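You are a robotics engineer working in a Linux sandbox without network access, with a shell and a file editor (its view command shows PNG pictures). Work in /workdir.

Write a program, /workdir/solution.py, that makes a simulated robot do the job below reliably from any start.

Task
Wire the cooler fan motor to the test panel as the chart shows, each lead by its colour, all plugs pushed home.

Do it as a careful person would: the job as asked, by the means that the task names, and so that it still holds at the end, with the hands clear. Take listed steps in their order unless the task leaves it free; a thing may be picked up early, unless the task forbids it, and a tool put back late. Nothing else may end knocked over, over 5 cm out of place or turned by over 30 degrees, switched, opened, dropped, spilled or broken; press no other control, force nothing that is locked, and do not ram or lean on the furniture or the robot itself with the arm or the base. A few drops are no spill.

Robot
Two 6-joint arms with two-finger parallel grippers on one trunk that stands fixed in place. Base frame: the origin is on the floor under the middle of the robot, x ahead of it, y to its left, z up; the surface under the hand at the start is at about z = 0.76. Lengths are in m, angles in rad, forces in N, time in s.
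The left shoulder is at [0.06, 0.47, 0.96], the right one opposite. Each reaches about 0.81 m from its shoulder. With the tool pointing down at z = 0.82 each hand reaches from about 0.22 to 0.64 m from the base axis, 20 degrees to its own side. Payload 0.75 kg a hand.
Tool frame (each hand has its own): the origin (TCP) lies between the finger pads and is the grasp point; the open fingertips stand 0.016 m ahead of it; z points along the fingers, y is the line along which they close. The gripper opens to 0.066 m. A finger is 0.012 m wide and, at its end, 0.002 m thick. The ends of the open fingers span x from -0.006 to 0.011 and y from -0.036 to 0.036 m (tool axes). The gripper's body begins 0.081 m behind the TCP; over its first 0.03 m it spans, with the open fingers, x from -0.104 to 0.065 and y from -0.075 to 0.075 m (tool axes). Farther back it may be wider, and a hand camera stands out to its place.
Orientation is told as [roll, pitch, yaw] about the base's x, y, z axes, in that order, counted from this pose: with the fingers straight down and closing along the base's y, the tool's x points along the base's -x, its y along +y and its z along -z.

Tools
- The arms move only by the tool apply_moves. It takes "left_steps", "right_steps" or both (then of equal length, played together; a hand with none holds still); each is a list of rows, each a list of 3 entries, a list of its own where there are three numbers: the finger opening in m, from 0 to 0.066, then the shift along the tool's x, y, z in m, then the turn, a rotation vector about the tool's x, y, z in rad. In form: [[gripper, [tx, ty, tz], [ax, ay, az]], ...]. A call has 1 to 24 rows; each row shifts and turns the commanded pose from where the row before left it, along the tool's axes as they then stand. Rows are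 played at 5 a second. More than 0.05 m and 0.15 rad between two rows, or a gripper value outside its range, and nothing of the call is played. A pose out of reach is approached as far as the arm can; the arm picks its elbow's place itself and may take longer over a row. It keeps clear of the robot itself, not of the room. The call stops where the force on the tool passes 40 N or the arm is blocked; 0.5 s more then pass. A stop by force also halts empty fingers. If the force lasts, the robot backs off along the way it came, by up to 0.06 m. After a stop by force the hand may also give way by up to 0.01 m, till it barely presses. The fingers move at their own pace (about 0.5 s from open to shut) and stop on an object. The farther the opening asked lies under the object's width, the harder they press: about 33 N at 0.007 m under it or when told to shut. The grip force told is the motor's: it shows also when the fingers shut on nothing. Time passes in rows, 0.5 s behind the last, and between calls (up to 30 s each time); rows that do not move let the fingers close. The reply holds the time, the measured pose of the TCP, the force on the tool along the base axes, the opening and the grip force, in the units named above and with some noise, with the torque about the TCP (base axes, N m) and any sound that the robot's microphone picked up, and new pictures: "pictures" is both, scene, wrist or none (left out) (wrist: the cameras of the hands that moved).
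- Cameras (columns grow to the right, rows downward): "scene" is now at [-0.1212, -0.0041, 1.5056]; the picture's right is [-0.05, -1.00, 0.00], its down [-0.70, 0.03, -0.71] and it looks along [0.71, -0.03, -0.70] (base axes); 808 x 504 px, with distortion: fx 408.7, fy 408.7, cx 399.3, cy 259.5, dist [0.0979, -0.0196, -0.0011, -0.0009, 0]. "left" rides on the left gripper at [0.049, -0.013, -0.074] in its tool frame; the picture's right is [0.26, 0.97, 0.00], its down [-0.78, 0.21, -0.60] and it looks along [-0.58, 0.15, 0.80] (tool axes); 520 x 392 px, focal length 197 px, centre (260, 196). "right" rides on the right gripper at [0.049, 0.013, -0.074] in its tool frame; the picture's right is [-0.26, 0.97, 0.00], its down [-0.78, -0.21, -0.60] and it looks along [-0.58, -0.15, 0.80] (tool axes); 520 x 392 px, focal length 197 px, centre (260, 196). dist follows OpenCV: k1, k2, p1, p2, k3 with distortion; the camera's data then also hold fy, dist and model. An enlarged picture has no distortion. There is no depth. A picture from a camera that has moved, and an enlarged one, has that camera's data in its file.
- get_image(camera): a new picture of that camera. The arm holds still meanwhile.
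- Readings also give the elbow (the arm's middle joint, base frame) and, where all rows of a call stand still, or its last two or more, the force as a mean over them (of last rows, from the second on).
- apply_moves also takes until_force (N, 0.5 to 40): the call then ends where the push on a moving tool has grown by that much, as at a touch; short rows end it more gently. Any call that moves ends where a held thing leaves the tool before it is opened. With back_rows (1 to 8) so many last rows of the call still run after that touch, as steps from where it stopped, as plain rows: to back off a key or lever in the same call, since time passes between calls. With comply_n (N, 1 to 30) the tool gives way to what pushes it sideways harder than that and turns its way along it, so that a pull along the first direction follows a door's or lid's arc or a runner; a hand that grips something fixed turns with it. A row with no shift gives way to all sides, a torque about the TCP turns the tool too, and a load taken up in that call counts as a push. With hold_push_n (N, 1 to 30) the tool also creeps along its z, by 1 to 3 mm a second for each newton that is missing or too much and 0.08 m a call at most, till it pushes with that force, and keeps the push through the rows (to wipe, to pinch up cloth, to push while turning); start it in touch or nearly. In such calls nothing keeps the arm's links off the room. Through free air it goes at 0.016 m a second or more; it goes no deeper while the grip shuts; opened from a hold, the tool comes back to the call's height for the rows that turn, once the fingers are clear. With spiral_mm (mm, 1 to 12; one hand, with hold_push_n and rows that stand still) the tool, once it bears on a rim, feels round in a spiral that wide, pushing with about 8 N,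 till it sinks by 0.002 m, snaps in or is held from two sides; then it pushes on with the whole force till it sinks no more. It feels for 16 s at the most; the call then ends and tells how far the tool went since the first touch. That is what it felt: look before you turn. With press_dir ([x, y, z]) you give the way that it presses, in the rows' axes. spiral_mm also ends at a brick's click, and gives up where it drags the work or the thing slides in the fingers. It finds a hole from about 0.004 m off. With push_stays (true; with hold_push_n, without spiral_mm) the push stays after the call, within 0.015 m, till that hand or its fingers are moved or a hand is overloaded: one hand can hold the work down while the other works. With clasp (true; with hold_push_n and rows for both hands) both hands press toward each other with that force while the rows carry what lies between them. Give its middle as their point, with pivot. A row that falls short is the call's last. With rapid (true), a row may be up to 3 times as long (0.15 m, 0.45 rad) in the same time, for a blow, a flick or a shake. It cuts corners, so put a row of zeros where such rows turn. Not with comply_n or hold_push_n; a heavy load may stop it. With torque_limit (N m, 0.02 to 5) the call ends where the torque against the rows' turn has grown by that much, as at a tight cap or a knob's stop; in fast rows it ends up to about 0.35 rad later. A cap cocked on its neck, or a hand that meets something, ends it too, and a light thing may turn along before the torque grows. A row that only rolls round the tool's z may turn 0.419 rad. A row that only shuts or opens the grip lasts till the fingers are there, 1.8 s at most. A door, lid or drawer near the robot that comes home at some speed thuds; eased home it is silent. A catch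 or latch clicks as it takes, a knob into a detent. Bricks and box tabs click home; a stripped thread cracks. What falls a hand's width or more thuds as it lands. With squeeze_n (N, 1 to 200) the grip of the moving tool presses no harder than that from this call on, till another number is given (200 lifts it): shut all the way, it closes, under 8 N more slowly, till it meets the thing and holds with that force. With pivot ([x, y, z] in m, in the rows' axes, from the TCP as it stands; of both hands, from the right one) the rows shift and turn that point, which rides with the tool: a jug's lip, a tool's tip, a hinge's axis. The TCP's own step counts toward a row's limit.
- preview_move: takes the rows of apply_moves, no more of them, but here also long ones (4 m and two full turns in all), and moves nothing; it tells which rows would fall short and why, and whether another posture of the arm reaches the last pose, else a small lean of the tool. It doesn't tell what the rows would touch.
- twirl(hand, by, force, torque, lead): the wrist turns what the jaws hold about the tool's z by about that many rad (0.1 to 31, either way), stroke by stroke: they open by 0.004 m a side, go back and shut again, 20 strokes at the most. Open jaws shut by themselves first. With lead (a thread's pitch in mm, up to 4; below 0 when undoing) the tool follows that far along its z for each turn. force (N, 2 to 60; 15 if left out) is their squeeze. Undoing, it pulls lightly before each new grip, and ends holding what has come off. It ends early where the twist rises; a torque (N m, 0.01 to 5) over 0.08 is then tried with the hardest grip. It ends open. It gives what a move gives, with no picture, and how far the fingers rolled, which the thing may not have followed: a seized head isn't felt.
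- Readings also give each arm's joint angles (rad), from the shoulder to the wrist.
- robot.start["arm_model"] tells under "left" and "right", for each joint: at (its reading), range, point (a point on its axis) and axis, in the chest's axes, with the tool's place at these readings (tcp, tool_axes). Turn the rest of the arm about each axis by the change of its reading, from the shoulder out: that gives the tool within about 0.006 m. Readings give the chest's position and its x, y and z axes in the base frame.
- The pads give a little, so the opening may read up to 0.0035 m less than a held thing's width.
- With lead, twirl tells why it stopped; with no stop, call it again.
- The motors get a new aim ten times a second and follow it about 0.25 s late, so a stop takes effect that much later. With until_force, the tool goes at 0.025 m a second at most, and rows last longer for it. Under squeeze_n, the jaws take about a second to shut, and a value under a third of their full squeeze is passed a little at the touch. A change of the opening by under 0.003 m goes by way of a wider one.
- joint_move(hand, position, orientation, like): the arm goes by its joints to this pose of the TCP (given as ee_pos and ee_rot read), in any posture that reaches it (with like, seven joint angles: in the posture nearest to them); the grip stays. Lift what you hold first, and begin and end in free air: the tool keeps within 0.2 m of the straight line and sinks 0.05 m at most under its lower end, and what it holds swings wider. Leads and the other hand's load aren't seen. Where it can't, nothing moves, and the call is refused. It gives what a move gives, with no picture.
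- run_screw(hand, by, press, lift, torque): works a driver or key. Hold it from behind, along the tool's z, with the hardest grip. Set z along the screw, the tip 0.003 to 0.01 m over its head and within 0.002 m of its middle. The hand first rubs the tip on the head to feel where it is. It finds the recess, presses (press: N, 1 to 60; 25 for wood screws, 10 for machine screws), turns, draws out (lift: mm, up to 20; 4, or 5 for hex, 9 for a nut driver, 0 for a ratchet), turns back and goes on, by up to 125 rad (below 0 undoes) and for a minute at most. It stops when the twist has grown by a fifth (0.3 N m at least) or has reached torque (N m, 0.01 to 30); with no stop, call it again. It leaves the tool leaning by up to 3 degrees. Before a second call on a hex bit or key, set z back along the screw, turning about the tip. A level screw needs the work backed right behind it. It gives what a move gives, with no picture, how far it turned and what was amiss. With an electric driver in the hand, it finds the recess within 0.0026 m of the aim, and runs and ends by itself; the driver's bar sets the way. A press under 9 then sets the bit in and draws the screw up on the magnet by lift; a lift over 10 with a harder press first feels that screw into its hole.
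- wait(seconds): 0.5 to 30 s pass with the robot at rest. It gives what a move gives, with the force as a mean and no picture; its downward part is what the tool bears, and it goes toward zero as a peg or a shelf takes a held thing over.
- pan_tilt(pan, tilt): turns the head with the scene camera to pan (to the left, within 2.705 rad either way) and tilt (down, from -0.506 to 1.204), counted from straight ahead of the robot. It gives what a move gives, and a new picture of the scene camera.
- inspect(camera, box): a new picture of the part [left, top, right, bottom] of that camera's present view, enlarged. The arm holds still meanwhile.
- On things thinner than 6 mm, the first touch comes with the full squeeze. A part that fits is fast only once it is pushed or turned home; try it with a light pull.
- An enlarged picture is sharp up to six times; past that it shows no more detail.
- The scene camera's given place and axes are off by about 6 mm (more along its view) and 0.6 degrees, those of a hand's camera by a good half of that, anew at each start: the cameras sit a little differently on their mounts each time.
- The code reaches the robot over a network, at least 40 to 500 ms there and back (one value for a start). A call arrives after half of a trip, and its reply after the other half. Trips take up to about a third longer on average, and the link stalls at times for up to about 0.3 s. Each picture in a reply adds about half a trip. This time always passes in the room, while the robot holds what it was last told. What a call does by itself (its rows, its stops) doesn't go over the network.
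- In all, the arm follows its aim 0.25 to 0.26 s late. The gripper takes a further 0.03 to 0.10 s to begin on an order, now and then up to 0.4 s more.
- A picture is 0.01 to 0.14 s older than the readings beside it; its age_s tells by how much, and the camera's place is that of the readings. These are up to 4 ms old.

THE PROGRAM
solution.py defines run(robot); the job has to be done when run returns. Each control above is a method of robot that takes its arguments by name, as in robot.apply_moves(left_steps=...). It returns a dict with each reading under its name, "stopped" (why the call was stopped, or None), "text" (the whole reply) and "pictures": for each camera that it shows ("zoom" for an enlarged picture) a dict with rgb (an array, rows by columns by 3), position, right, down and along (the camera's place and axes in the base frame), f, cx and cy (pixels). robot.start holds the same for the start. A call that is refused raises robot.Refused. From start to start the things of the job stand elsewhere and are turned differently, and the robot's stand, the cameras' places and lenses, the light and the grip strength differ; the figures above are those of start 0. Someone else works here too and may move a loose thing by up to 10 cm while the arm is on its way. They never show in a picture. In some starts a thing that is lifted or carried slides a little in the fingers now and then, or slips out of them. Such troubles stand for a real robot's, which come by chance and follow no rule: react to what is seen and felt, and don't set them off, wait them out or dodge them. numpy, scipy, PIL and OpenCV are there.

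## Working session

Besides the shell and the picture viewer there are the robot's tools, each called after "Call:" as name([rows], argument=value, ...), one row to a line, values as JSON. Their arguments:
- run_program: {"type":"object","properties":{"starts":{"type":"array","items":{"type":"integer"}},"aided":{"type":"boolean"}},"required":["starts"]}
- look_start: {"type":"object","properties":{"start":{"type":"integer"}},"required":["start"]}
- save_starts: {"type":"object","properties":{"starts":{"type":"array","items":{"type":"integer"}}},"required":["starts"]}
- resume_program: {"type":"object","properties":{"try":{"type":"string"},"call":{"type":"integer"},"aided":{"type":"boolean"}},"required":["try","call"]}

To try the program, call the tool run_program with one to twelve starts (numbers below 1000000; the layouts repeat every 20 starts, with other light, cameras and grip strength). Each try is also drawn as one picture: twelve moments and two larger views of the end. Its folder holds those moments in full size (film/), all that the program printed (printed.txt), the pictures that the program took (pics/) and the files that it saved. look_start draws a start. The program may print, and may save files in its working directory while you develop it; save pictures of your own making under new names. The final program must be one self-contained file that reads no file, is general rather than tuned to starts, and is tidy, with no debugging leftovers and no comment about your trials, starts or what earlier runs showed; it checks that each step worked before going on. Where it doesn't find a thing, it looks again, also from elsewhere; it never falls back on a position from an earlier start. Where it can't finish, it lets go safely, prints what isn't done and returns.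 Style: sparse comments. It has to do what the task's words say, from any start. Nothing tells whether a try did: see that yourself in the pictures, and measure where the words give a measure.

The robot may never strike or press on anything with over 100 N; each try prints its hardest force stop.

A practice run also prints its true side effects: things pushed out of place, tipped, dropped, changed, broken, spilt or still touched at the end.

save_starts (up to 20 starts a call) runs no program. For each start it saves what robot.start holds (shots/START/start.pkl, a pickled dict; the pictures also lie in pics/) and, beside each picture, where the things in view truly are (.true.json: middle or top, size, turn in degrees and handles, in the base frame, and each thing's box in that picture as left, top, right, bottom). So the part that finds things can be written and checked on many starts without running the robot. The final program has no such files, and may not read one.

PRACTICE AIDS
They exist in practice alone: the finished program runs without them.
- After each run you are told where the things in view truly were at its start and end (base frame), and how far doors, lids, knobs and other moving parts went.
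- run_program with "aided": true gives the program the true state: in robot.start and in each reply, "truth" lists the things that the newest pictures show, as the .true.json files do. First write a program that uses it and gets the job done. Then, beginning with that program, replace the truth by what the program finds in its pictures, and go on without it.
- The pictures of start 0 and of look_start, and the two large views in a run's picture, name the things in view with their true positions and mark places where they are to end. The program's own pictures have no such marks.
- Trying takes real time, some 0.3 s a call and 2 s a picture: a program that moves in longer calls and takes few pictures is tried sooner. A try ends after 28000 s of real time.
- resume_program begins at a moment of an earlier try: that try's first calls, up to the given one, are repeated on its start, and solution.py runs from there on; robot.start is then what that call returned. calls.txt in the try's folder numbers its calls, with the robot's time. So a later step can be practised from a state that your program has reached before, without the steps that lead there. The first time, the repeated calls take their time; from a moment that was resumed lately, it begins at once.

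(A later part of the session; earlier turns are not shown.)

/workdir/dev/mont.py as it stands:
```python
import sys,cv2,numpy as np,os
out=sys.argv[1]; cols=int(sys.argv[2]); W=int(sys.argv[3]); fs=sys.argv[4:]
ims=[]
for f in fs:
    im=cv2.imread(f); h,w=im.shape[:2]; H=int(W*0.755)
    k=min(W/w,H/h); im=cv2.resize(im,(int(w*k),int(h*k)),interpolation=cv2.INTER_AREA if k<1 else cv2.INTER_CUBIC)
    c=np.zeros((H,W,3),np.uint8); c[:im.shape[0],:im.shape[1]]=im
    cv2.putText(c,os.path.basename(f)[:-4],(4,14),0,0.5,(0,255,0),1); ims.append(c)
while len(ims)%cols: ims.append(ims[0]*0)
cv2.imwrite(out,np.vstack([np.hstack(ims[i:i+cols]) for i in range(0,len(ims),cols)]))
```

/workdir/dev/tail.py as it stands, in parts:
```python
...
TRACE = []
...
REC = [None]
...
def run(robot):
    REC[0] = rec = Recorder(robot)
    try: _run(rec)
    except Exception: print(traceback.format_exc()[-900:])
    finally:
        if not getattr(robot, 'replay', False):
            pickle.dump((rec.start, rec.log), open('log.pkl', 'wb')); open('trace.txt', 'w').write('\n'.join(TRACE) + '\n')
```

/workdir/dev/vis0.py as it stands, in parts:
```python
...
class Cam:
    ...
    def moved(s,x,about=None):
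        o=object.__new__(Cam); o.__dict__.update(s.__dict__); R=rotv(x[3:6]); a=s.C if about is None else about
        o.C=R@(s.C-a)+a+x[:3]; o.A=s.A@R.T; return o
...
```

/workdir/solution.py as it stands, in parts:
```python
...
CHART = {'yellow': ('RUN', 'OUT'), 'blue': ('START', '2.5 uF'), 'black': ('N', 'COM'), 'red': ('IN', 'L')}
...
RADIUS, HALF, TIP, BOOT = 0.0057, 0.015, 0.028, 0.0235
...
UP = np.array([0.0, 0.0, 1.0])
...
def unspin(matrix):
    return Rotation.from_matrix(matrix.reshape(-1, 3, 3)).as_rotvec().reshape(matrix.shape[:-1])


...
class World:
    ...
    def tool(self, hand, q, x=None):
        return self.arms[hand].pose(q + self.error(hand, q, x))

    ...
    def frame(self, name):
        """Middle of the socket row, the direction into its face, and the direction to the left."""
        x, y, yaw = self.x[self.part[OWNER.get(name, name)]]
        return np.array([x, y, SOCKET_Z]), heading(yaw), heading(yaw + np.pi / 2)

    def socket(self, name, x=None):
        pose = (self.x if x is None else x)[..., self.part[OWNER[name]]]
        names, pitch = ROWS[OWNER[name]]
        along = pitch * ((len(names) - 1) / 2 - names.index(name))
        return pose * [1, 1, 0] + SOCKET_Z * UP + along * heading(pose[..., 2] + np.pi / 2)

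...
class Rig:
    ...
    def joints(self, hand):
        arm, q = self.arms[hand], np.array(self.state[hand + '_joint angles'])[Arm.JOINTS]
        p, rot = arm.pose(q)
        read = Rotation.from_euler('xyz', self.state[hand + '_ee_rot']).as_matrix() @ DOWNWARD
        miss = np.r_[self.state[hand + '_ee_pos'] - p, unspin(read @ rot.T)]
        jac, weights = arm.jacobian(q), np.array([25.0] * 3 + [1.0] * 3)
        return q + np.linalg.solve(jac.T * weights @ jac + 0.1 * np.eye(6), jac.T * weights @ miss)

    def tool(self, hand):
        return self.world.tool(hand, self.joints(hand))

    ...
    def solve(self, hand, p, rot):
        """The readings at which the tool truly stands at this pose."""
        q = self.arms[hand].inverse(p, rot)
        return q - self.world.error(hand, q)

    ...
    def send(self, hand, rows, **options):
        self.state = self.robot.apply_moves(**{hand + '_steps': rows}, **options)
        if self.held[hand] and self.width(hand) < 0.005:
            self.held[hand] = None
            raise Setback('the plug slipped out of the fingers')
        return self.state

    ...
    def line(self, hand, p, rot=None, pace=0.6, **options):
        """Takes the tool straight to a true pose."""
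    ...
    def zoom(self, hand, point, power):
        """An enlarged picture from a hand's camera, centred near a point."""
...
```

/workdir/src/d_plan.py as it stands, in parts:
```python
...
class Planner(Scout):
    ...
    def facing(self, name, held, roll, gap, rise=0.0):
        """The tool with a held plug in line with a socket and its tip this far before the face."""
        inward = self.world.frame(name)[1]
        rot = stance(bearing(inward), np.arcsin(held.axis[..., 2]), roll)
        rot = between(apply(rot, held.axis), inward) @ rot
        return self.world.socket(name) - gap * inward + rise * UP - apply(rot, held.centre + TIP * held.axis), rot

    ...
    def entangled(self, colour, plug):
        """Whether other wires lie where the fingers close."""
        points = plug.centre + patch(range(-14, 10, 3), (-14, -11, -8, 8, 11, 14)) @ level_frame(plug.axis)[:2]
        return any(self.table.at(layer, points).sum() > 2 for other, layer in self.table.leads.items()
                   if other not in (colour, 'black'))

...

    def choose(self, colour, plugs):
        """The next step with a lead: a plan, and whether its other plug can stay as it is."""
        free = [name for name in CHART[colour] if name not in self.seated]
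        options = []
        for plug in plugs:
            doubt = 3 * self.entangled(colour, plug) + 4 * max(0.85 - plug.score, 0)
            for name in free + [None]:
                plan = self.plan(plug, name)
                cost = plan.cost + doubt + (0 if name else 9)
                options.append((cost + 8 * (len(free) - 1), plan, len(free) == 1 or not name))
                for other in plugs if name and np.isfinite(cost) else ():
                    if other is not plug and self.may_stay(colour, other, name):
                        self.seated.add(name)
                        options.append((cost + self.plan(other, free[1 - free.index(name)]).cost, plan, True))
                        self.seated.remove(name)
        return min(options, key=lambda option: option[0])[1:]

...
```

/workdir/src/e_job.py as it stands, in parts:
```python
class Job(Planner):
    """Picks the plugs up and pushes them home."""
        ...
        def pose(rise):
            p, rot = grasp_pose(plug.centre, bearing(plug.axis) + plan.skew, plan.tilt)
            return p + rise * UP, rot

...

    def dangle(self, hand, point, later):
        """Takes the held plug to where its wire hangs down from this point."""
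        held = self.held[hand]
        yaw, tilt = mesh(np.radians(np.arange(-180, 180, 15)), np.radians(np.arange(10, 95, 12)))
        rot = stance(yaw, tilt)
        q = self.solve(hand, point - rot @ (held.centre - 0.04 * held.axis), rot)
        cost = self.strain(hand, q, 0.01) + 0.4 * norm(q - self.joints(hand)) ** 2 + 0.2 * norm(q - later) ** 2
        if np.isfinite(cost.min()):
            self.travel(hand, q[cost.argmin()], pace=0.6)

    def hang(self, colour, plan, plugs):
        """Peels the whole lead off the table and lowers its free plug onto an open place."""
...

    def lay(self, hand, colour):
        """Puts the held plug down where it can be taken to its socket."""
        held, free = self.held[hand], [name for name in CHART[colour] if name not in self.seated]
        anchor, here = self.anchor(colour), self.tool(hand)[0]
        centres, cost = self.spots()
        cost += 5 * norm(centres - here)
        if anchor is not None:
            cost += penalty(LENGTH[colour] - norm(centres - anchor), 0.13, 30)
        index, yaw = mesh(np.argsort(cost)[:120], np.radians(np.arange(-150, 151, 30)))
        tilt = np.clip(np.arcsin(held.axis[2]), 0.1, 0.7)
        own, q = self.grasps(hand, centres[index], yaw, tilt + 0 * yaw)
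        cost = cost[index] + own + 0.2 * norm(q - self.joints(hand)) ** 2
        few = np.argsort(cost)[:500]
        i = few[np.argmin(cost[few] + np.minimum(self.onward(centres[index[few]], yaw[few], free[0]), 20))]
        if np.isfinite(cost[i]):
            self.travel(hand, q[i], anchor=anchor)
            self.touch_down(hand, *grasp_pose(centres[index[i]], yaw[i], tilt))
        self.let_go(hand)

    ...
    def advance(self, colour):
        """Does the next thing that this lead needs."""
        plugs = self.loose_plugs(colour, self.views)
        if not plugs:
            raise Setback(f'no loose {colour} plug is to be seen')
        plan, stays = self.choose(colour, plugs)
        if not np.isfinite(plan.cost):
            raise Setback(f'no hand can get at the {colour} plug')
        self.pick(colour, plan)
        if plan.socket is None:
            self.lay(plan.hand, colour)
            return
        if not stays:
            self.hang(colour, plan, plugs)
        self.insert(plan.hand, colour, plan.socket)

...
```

View /workdir/runs/009_start0/film.png

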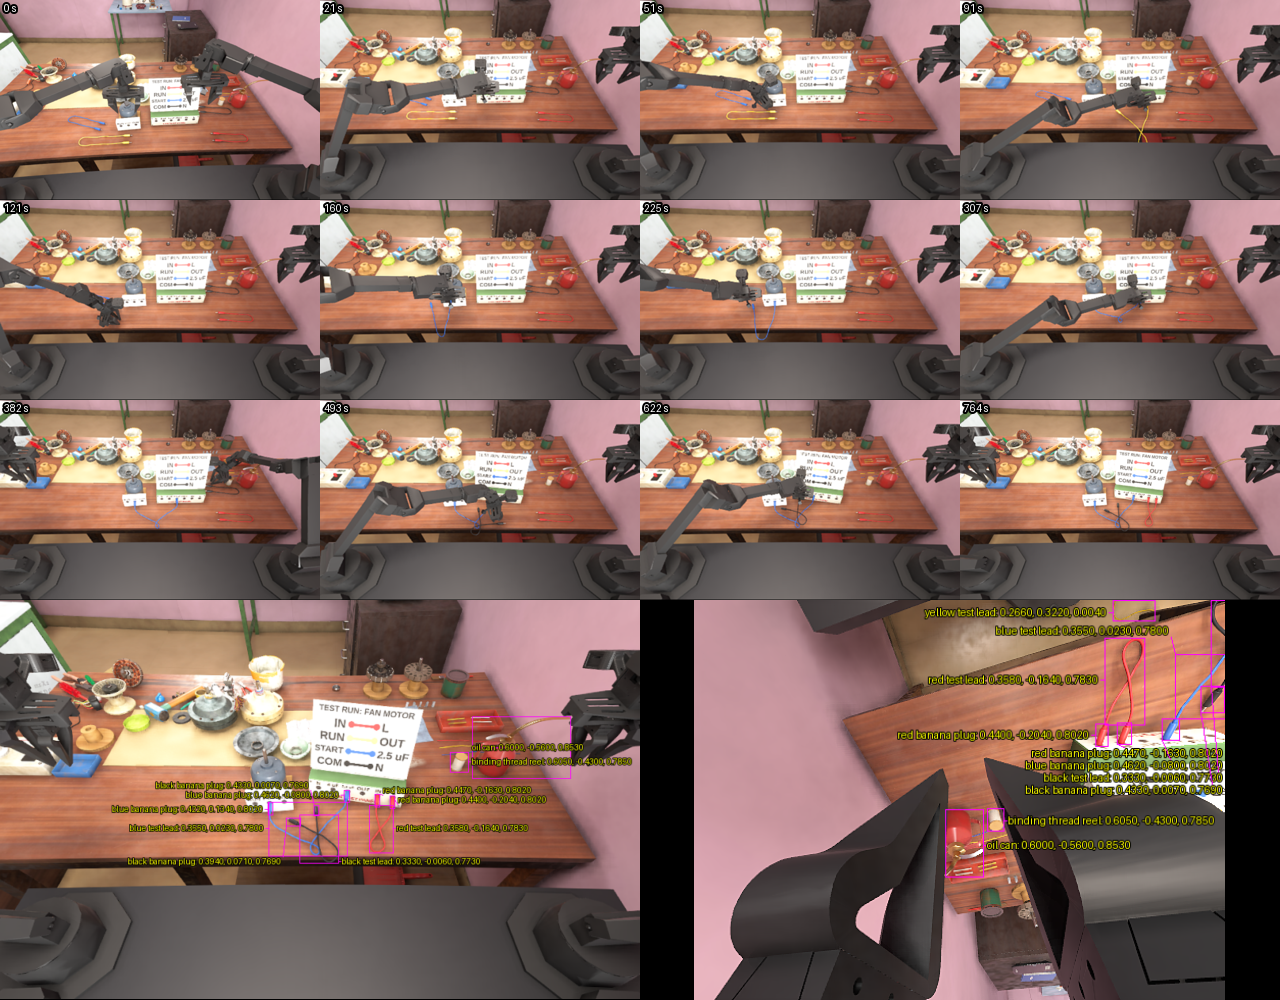

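```bash
cd /workdir; ls runs/009_start0 runs/009_start0/film; ls runs/009_start0/pics | grep png | tr '\n' ' '; head -60 runs/009_start0/calls.txt | tr '\n' ';'; cat runs/009_start2/calls.txt | tr '\n' ';'
```

```text
runs/009_start0:
calls.txt
film
film.png
pics
printed.txt
solution.py

runs/009_start0/film:
00_0s.png
01_21s.png
02_51s.png
03_91s.png
04_121s.png
05_160s.png
06_225s.png
07_307s.png
08_382s.png
09_493s.png
10_622s.png
11_764s.png
000_left.png 000_right.png 000_scene.png 004_scene.png 005_zoom.png 006_zoom.png 007_zoom.png 010_left.png 012_left.png 015_left.png 019_right.png 022_right.png 024_right.png 027_zoom.png 028_zoom.png 029_zoom.png 032_zoom.png 034_zoom.png 039_zoom.png 042_left.png 044_zoom.png 046_zoom.png 056_zoom.png 058_zoom.png 059_zoom.png 062_zoom.png 070_zoom.png 071_zoom.png 072_zoom.png 073_zoom.png 074_zoom.png 075_zoom.png 078_zoom.png 080_zoom.png 085_zoom.png 089_left.png 091_zoom.png 093_zoom.png 099_zoom.png 101_zoom.png 108_zoom.png 110_zoom.png 118_zoom.png 119_zoom.png 120_zoom.png 123_zoom.png 125_zoom.png 129_zoom.png 132_left.png 134_zoom.png 136_zoom.png 143_zoom.png 145_zoom.png 152_zoom.png 154_zoom.png 167_zoom.png 168_zoom.png 169_zoom.png 171_zoom.png 173_zoom.png 178_zoom.png 180_right.png 182_zoom.png 184_zoom.png 191_zoom.png 192_zoom.png 193_zoom.png 195_zoom.png 198_zoom.png 202_zoom.png 209_right.png 211_zoom.png 213_zoom.png 220_zoom.png 222_zoom.png 235_zoom.png 236_zoom.png 237_zoom.png 240_zoom.png 242_zoom.png 246_zoom.png 248_left.png 250_zoom.png 252_zoom.png 258_zoom.png 260_zoom.png 266_zoom.png 268_zoom.png 282_zoom.png 283_zoom.png 284_zoom.png 286_zoom.png 288_zoom.png 292_zoom.png 294_left.png 296_zoom.png 298_zoom.png 304_zoom.png 306_zoom.png 311_zoom.png 313_zoom.png 325_zoom.png 326_zoom.png 327_zoom.png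 329_zoom.png 331_zoom.png 336_zoom.png 339_right.png 341_zoom.png 343_zoom.png 349_zoom.png 350_zoom.png 351_zoom.png 354_zoom.png 356_zoom.png 360_zoom.png 362_right.png 364_zoom.png 366_zoom.png 372_zoom.png 373_zoom.png 374_zoom.png 1 4.2 s apply_moves;2 7.2 s apply_moves;3 8.5 s pan_tilt;4 8.9 s inspect;5 9.3 s inspect;6 9.6 s inspect;7 15.5 s apply_moves;8 15.7 s get_image;9 18.3 s apply_moves;10 18.5 s get_image;11 21.1 s apply_moves;12 21.3 s get_image;13 26.2 s apply_moves;14 30.2 s apply_moves;15 30.5 s get_image;16 34.2 s apply_moves;17 34.4 s get_image;18 37.6 s apply_moves;19 37.8 s get_image;20 41.7 s apply_moves;21 41.9 s inspect;22 42.3 s inspect;23 42.6 s inspect;24 51.0 s apply_moves;25 51.2 s inspect;26 53.0 s apply_moves;27 53.2 s inspect;28 55.6 s apply_moves;29 56.7 s apply_moves;30 58.7 s apply_moves;31 58.9 s inspect;32 64.8 s apply_moves;33 65.0 s get_image;34 67.4 s apply_moves;35 67.7 s inspect;36 69.1 s apply_moves;37 69.3 s inspect;38 70.8 s apply_moves;39 72.2 s apply_moves;40 90.8 s apply_moves;41 93.1 s apply_moves;42 97.9 s apply_moves;43 103.1 s apply_moves;44 103.3 s inspect;45 103.6 s inspect;46 104.0 s inspect;47 113.0 s apply_moves;48 113.2 s inspect;49 116.4 s apply_moves;50 120.8 s apply_moves;51 121.7 s apply_moves;52 123.5 s apply_moves;53 128.2 s apply_moves;54 128.4 s inspect;55 128.8 s inspect;56 129.2 s inspect;57 131.9 s inspect;58 132.2 s inspect;59 132.6 s inspect;60 142.2 s apply_moves;1 3.6 s apply_moves;2 7.0 s apply_moves;3 8.3 s pan_tilt;4 8.7 s inspect;5 9.0 s inspect;6 9.4 s inspect;7 15.2 s apply_moves;8 15.4 s get_image;9 18.0 s apply_moves;10 18.1 s get_image;11 20.7 s apply_moves;12 20.9 s get_image;13 25.6 s apply_moves;14 29.2 s apply_moves;15 29.4 s get_image;16 31.4 s apply_moves;
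```

View /workdir/runs/009_start12/film.png

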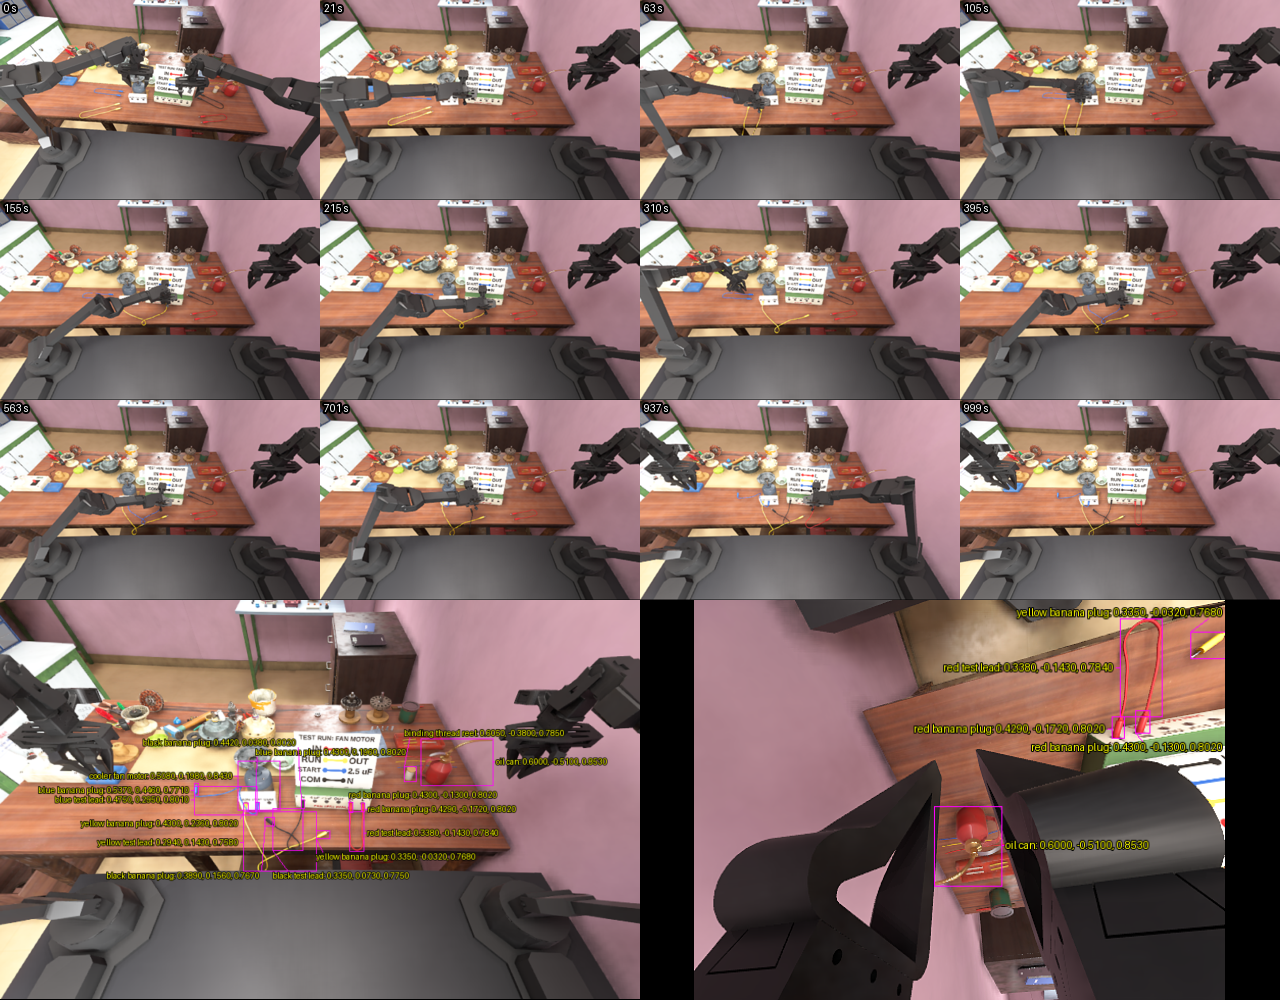

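```bash
cd /workdir; sed -i "s/if not getattr(robot, 'replay', False):/if type(robot).__name__ not in ('Fake', 'Replay'):/" dev/tail.py
python3 - <<'E'
import glob,json,os
for r in ('009_start0','009_start12'):
    out=[]
    for f in sorted(glob.glob(f'runs/{r}/pics/*_zoom.json')):
        j=json.load(open(f)); 
        pos=j.get('position') or j.get('pos') or list(j.values())[0]
        if pos[2]>1.4: out.append(os.path.basename(f)[:3])
    print(r,' '.join(out[::3]))
print(j)
E
```

```text
009_start0 005 027 056 070 073 118 167 191 235 282 325 349 372
009_start12 005 026 073 120 167 182 215 254 291 324 370 403 426 445 476 499 530
{'position': [-0.128, 0.0, 1.4953], 'right': [-0.0001, -1.0, 0.0], 'down': [-0.7847, 0.0001, -0.6198], 'along': [0.6198, 0.0, -0.7847], 'f': 1164.5, 'cx': 36.1, 'cy': 220.5, 'age_s': 0.029}
```

```bash
cd /workdir; python3 dev/mont.py pics/a.png 3 660 runs/009_start12/pics/{027,074,120,121,167,182,215,254,324}_zoom.png
```

```text
(no output)
```

View /workdir/pics/a.png

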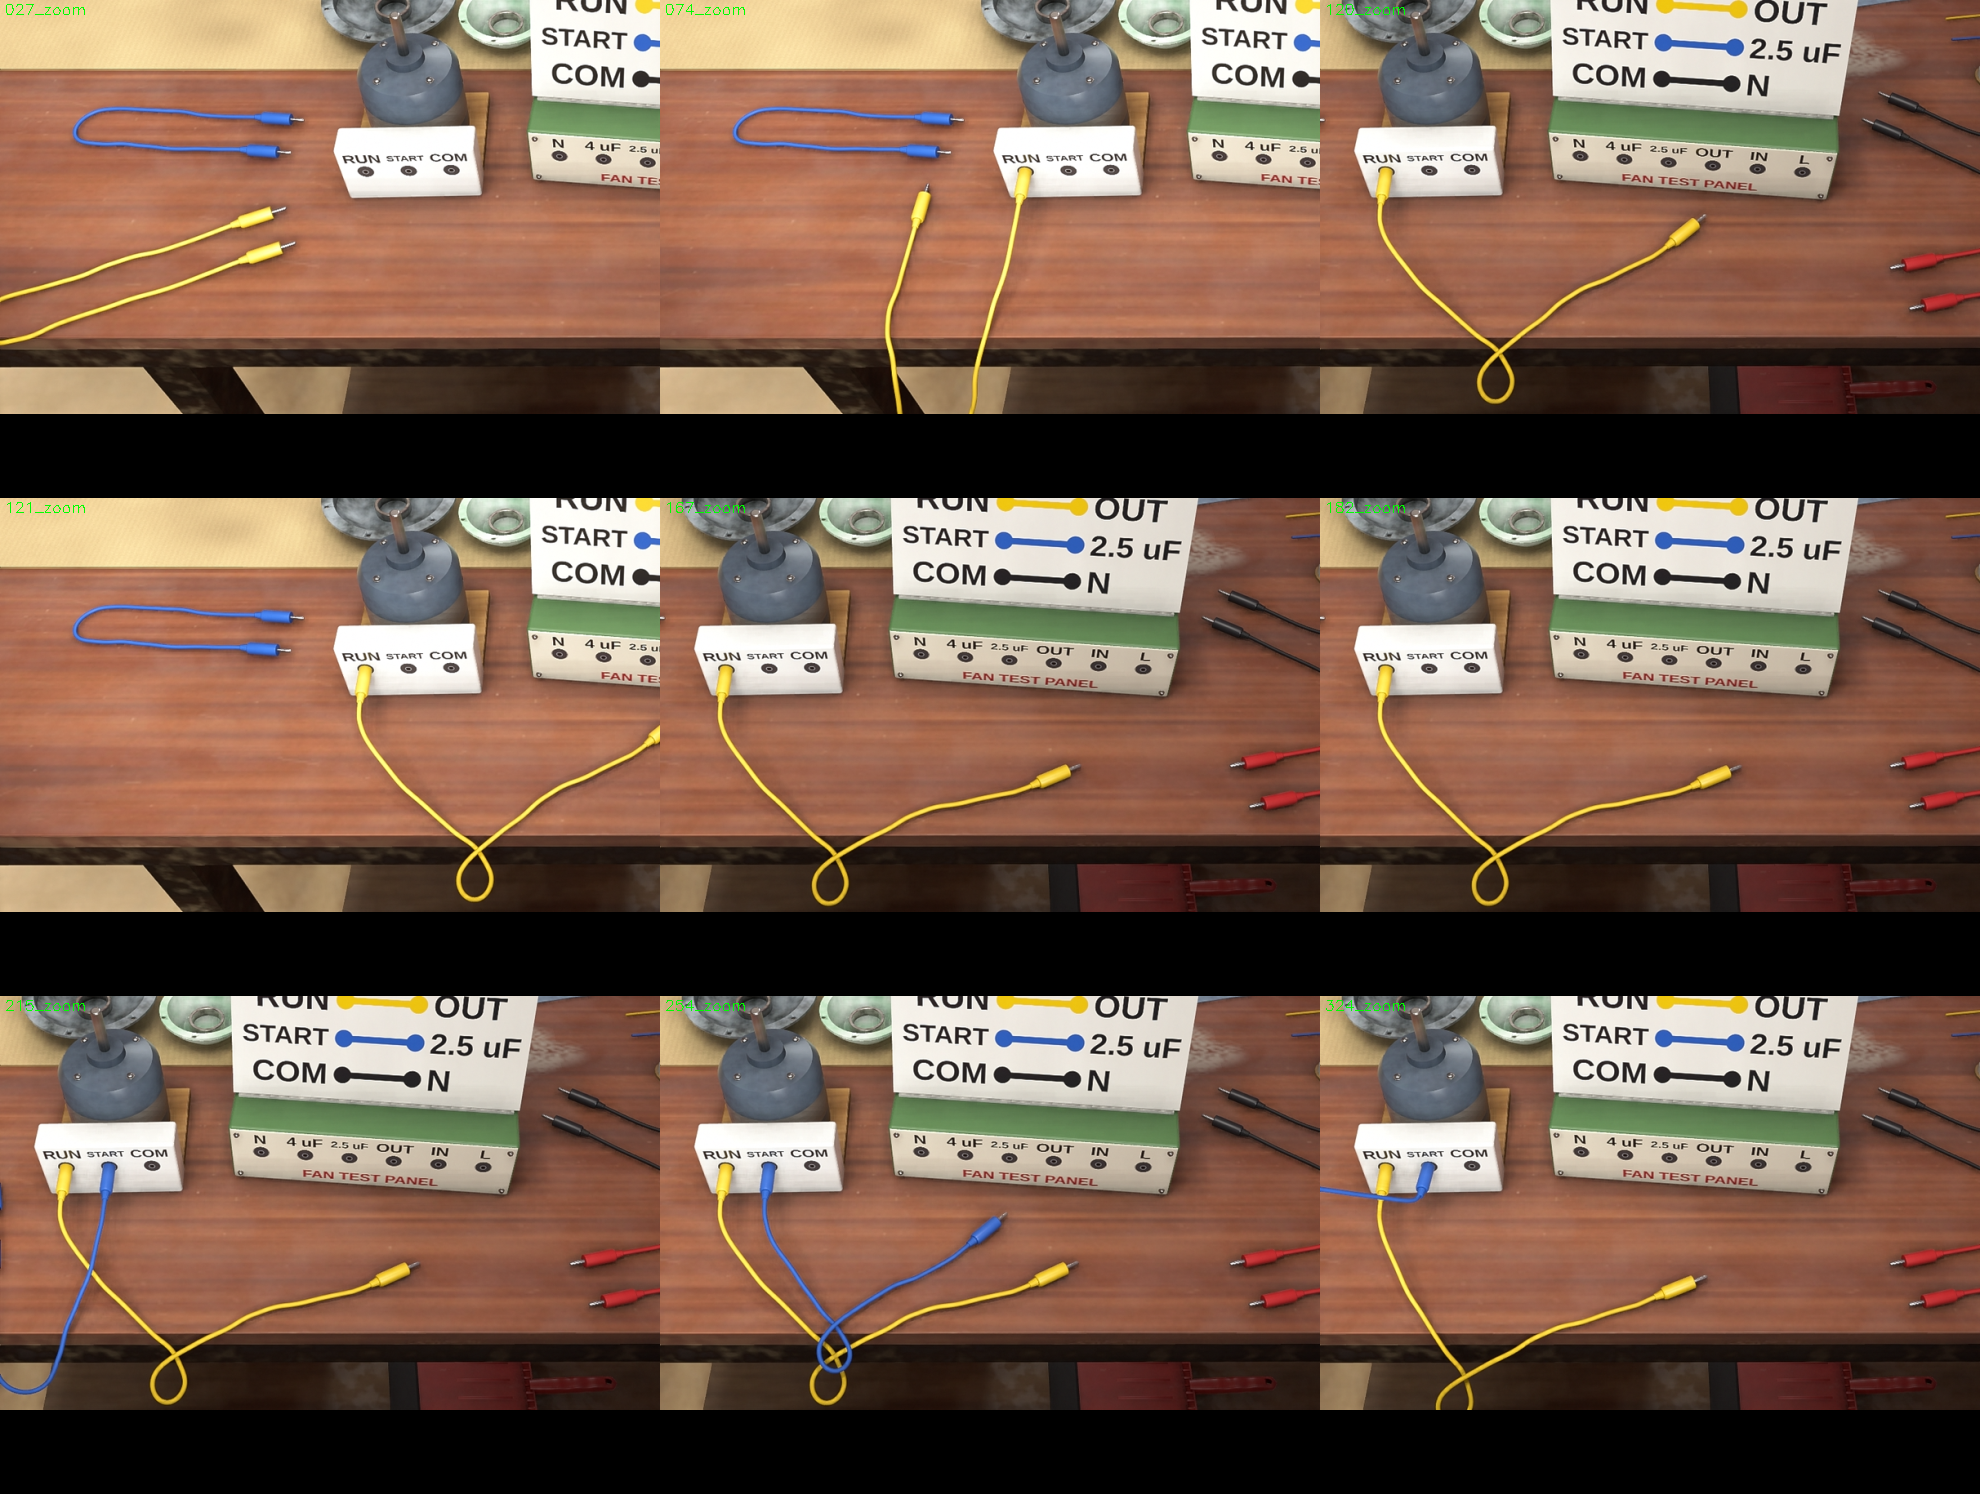

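```bash
cd /workdir; ls runs/009_start12/pics | grep png | sed 's/.png//' | tr '\n' ' ' | cut -c1-700; python3 dev/mont.py pics/a.png 5 396 runs/009_start0/pics/{032_zoom,034_zoom,039_zoom,042_left,044_zoom,046_zoom,056_zoom,058_zoom,062_zoom,070_zoom,209_right,211_zoom,213_zoom,220_zoom,222_zoom,248_left,250_zoom,252_zoom,258_zoom,260_zoom}.png
```

```text
000_left 000_right 000_scene 004_scene 005_zoom 006_zoom 007_zoom 010_left 012_left 015_left 019_right 021_right 024_right 026_zoom 027_zoom 028_zoom 031_zoom 033_zoom 038_zoom 042_left 045_zoom 047_zoom 054_zoom 056_zoom 063_zoom 065_zoom 073_zoom 074_zoom 075_zoom 078_zoom 080_zoom 085_zoom 087_left 090_zoom 092_zoom 098_zoom 100_zoom 106_zoom 108_zoom 120_zoom 121_zoom 122_zoom 125_zoom 127_zoom 131_zoom 133_left 136_zoom 138_zoom 145_zoom 147_zoom 154_zoom 156_zoom 167_zoom 168_zoom 169_zoom 171_zoom 173_zoom 182_zoom 183_zoom 184_zoom 187_zoom 189_zoom 193_zoom 196_left 199_zoom 201_zoom 206_zoom 208_zoom 215_zoom 216_zoom 217_zoom 219_zoom 221_zoom 226_zoom 228_left 230_zoom 232_zoom 2
```

View /workdir/pics/a.png

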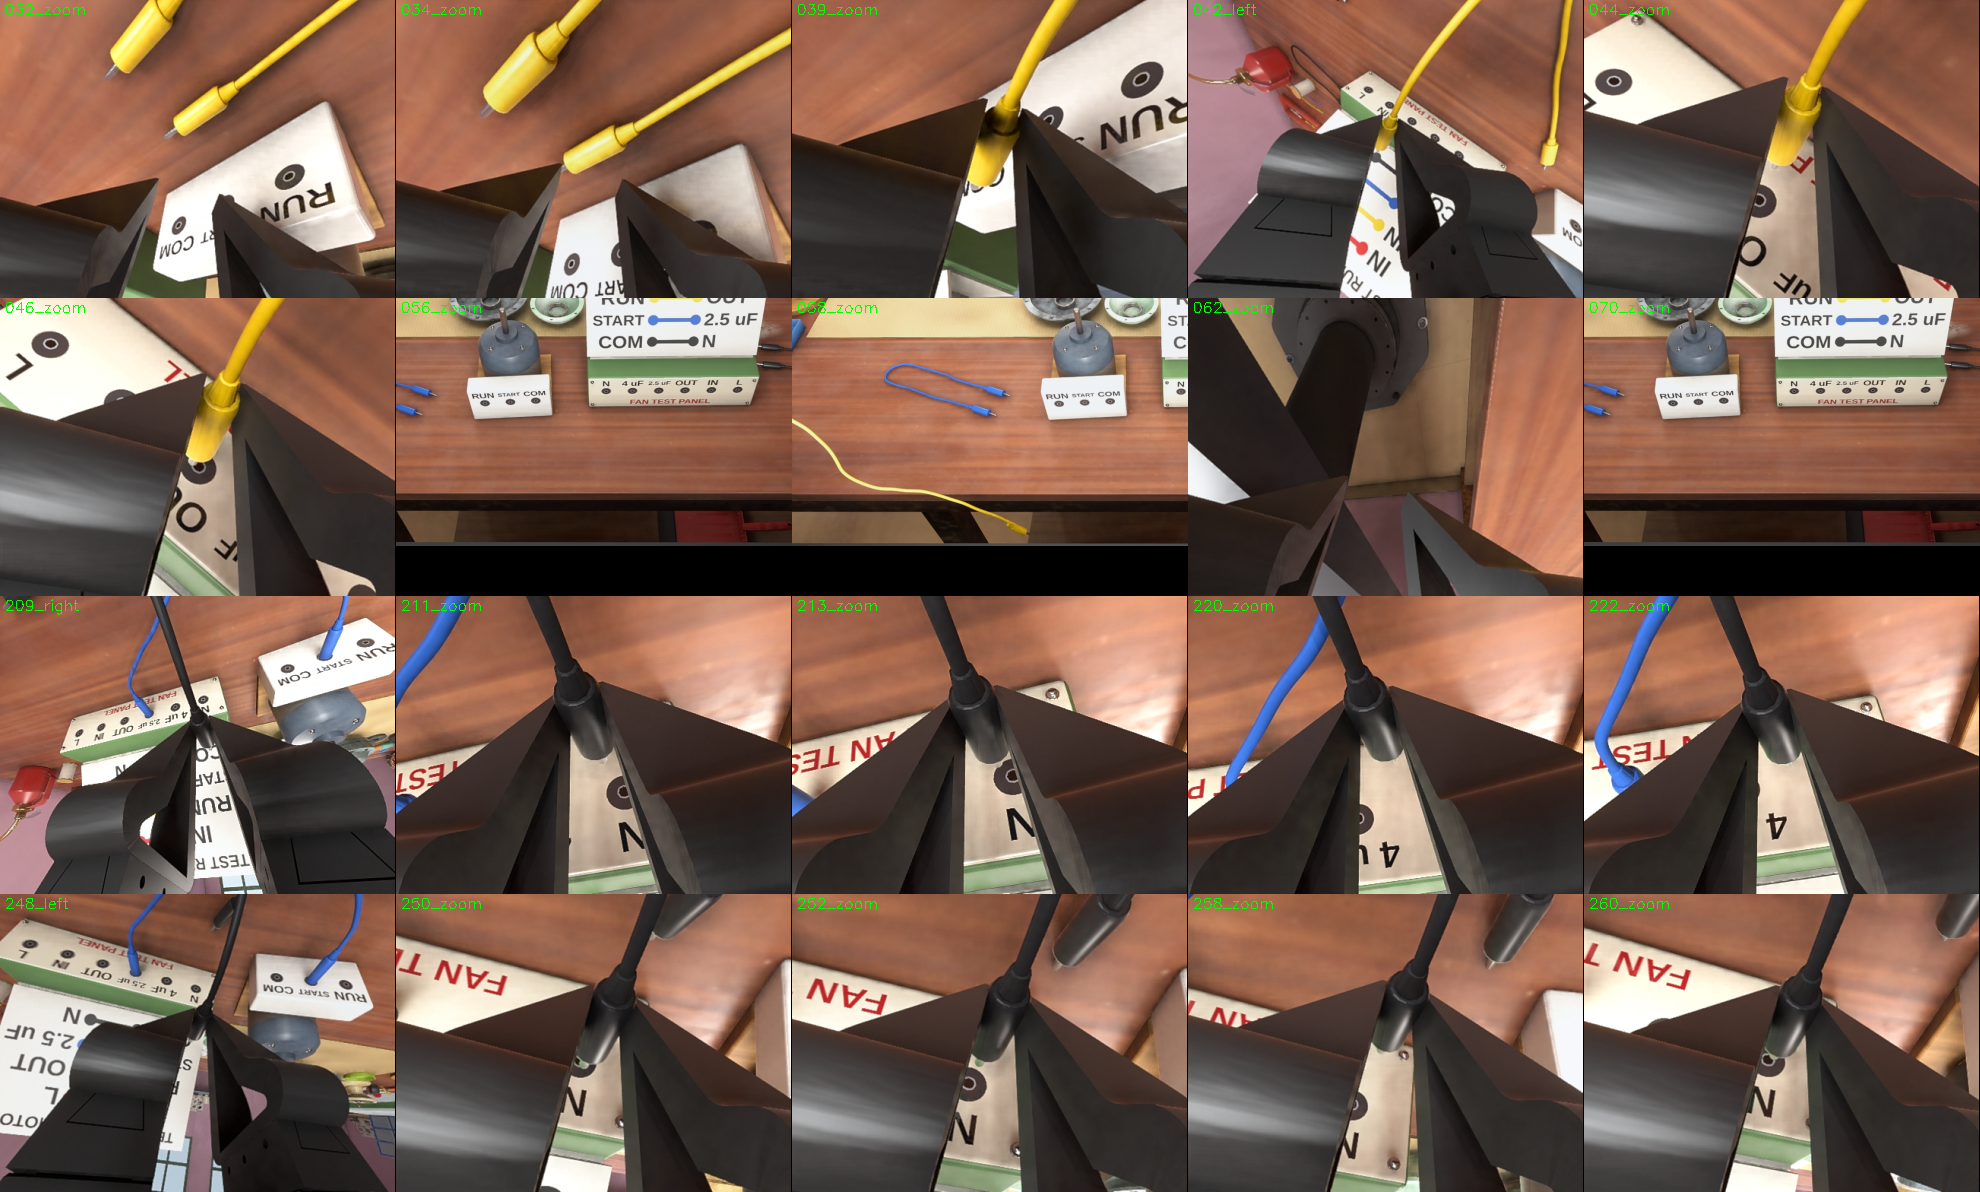

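```bash
cd /workdir; python3 - <<'E'
p='src/d_plan.py'; s=open(p).read()
a=s.index("    def choose(self")
s=s[:a]+'''    def choose(self, colour, plugs):
        """The next step with a lead. Its legs are not to cross, and a plug that no arm can take to its socket is moved."""
        free = [name for name in CHART[colour] if name not in self.seated]
        plans = []
        for plug in plugs:
            doubt = 3 * self.entangled(colour, plug) + 4 * max(0.85 - plug.score, 0)
            for name in free + [None]:
                plan = self.plan(plug, name)
                crossed = name and len(plugs) == 2 and (
                    (np.cross(plug.axis, sum(other.centre - plug.centre for other in plugs))[2] > 0)
                    != (sum(self.world.socket(other)[1] - self.world.socket(name)[1] for other in free) > 0))
                plans.append(plan._replace(cost=plan.cost + doubt + (5 * crossed if name else 12)))
        return min(plans, key=lambda plan: plan.cost)
'''
open(p,'w').write(s)
p='src/e_job.py'; s=open(p).read()
s=s.replace("plan, stays = self.choose(colour, plugs)","plan = self.choose(colour, plugs)").replace('''        if not stays:
            self.hang(colour, plan, plugs)
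''','')
a=s.index("    def dangle(self"); b=s.index("    def lay(self")
s=s[:a]+s[b:]
open(p,'w').write(s)
E
cat > dev/exp1.py <<'E'


class Stop(Exception): pass
COUNT=[0]
def push(self, hand, name, roll):
    held = self.held[hand]; COUNT[0]+=1
    def note(tag):
        p,rot=self.tool(hand); o,n,l=self.world.frame(name); d=p+rot@(held.centre+TIP*held.axis)-self.world.socket(name); F=np.array(self.state[hand+'_force'])
        TRACE.append('%4d      %s tip %s F %s heard %s'%(len(REC[0].log),tag,(np.array([n,l,UP])@d*1e3).round(1),(np.array([n,l,UP])@F).round(1),self.state.get('heard')))
    p, rot = self.facing(name, held, roll, 0.004); self.line(hand, p, rot, pace=0.3); note('front')
    home=0
    for depth in np.arange(0.002,0.046,0.004):
        q=self.solve(hand,*self.facing(name,held,roll,-depth))
        if depth==0.002: command=self.joints(hand)+self.lag[hand]; sign=np.sign(q-self.joints(hand))
        new=q+self.FRICTION*sign; a=self.arms[hand]; (p0,r0),(p1,r1)=a.pose(command),a.pose(new); command=new
        self.send(hand,[[0.0,(r0.T@(p1-p0)/2).tolist(),(unspin(r0.T@r1)/2).tolist()]]*2); note('%.0f'%(depth*1e3))
        if home or 'snap' in str(self.state.get('heard')): home+=1
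        if home or int(depth*1e3+.5) in(6,14,22,30): self.zoom(hand,self.world.socket(name),2.4)
        if home>=3 or self.state['stopped']: break
    self.lag[hand]=command-self.joints(hand) if not self.state['stopped'] else np.zeros(6)
    a=self.arms[hand]; (p0,r0),(p1,r1)=a.pose(self.joints(hand)+self.lag[hand]),a.pose(self.joints(hand))
    self.send(hand,[[0.0,(r0.T@(p1-p0)/2).tolist(),(unspin(r0.T@r1)/2).tolist()]]*2); self.lag[hand]=np.zeros(6); note('relax')
    if not home: raise Stop
    return True
Job.push=push
_adv=Job.advance
def advance(self,colour):
    if COUNT[0]>=4: raise Stop
    _adv(self,colour)
Job.advance=advance
def recover(self,colour): raise Stop
Job.recover=recover
E
cat src/[a-e]_*.py dev/tail.py dev/exp1.py > solution.py; python3 -m py_compile solution.py
```

```text
(no output)
```

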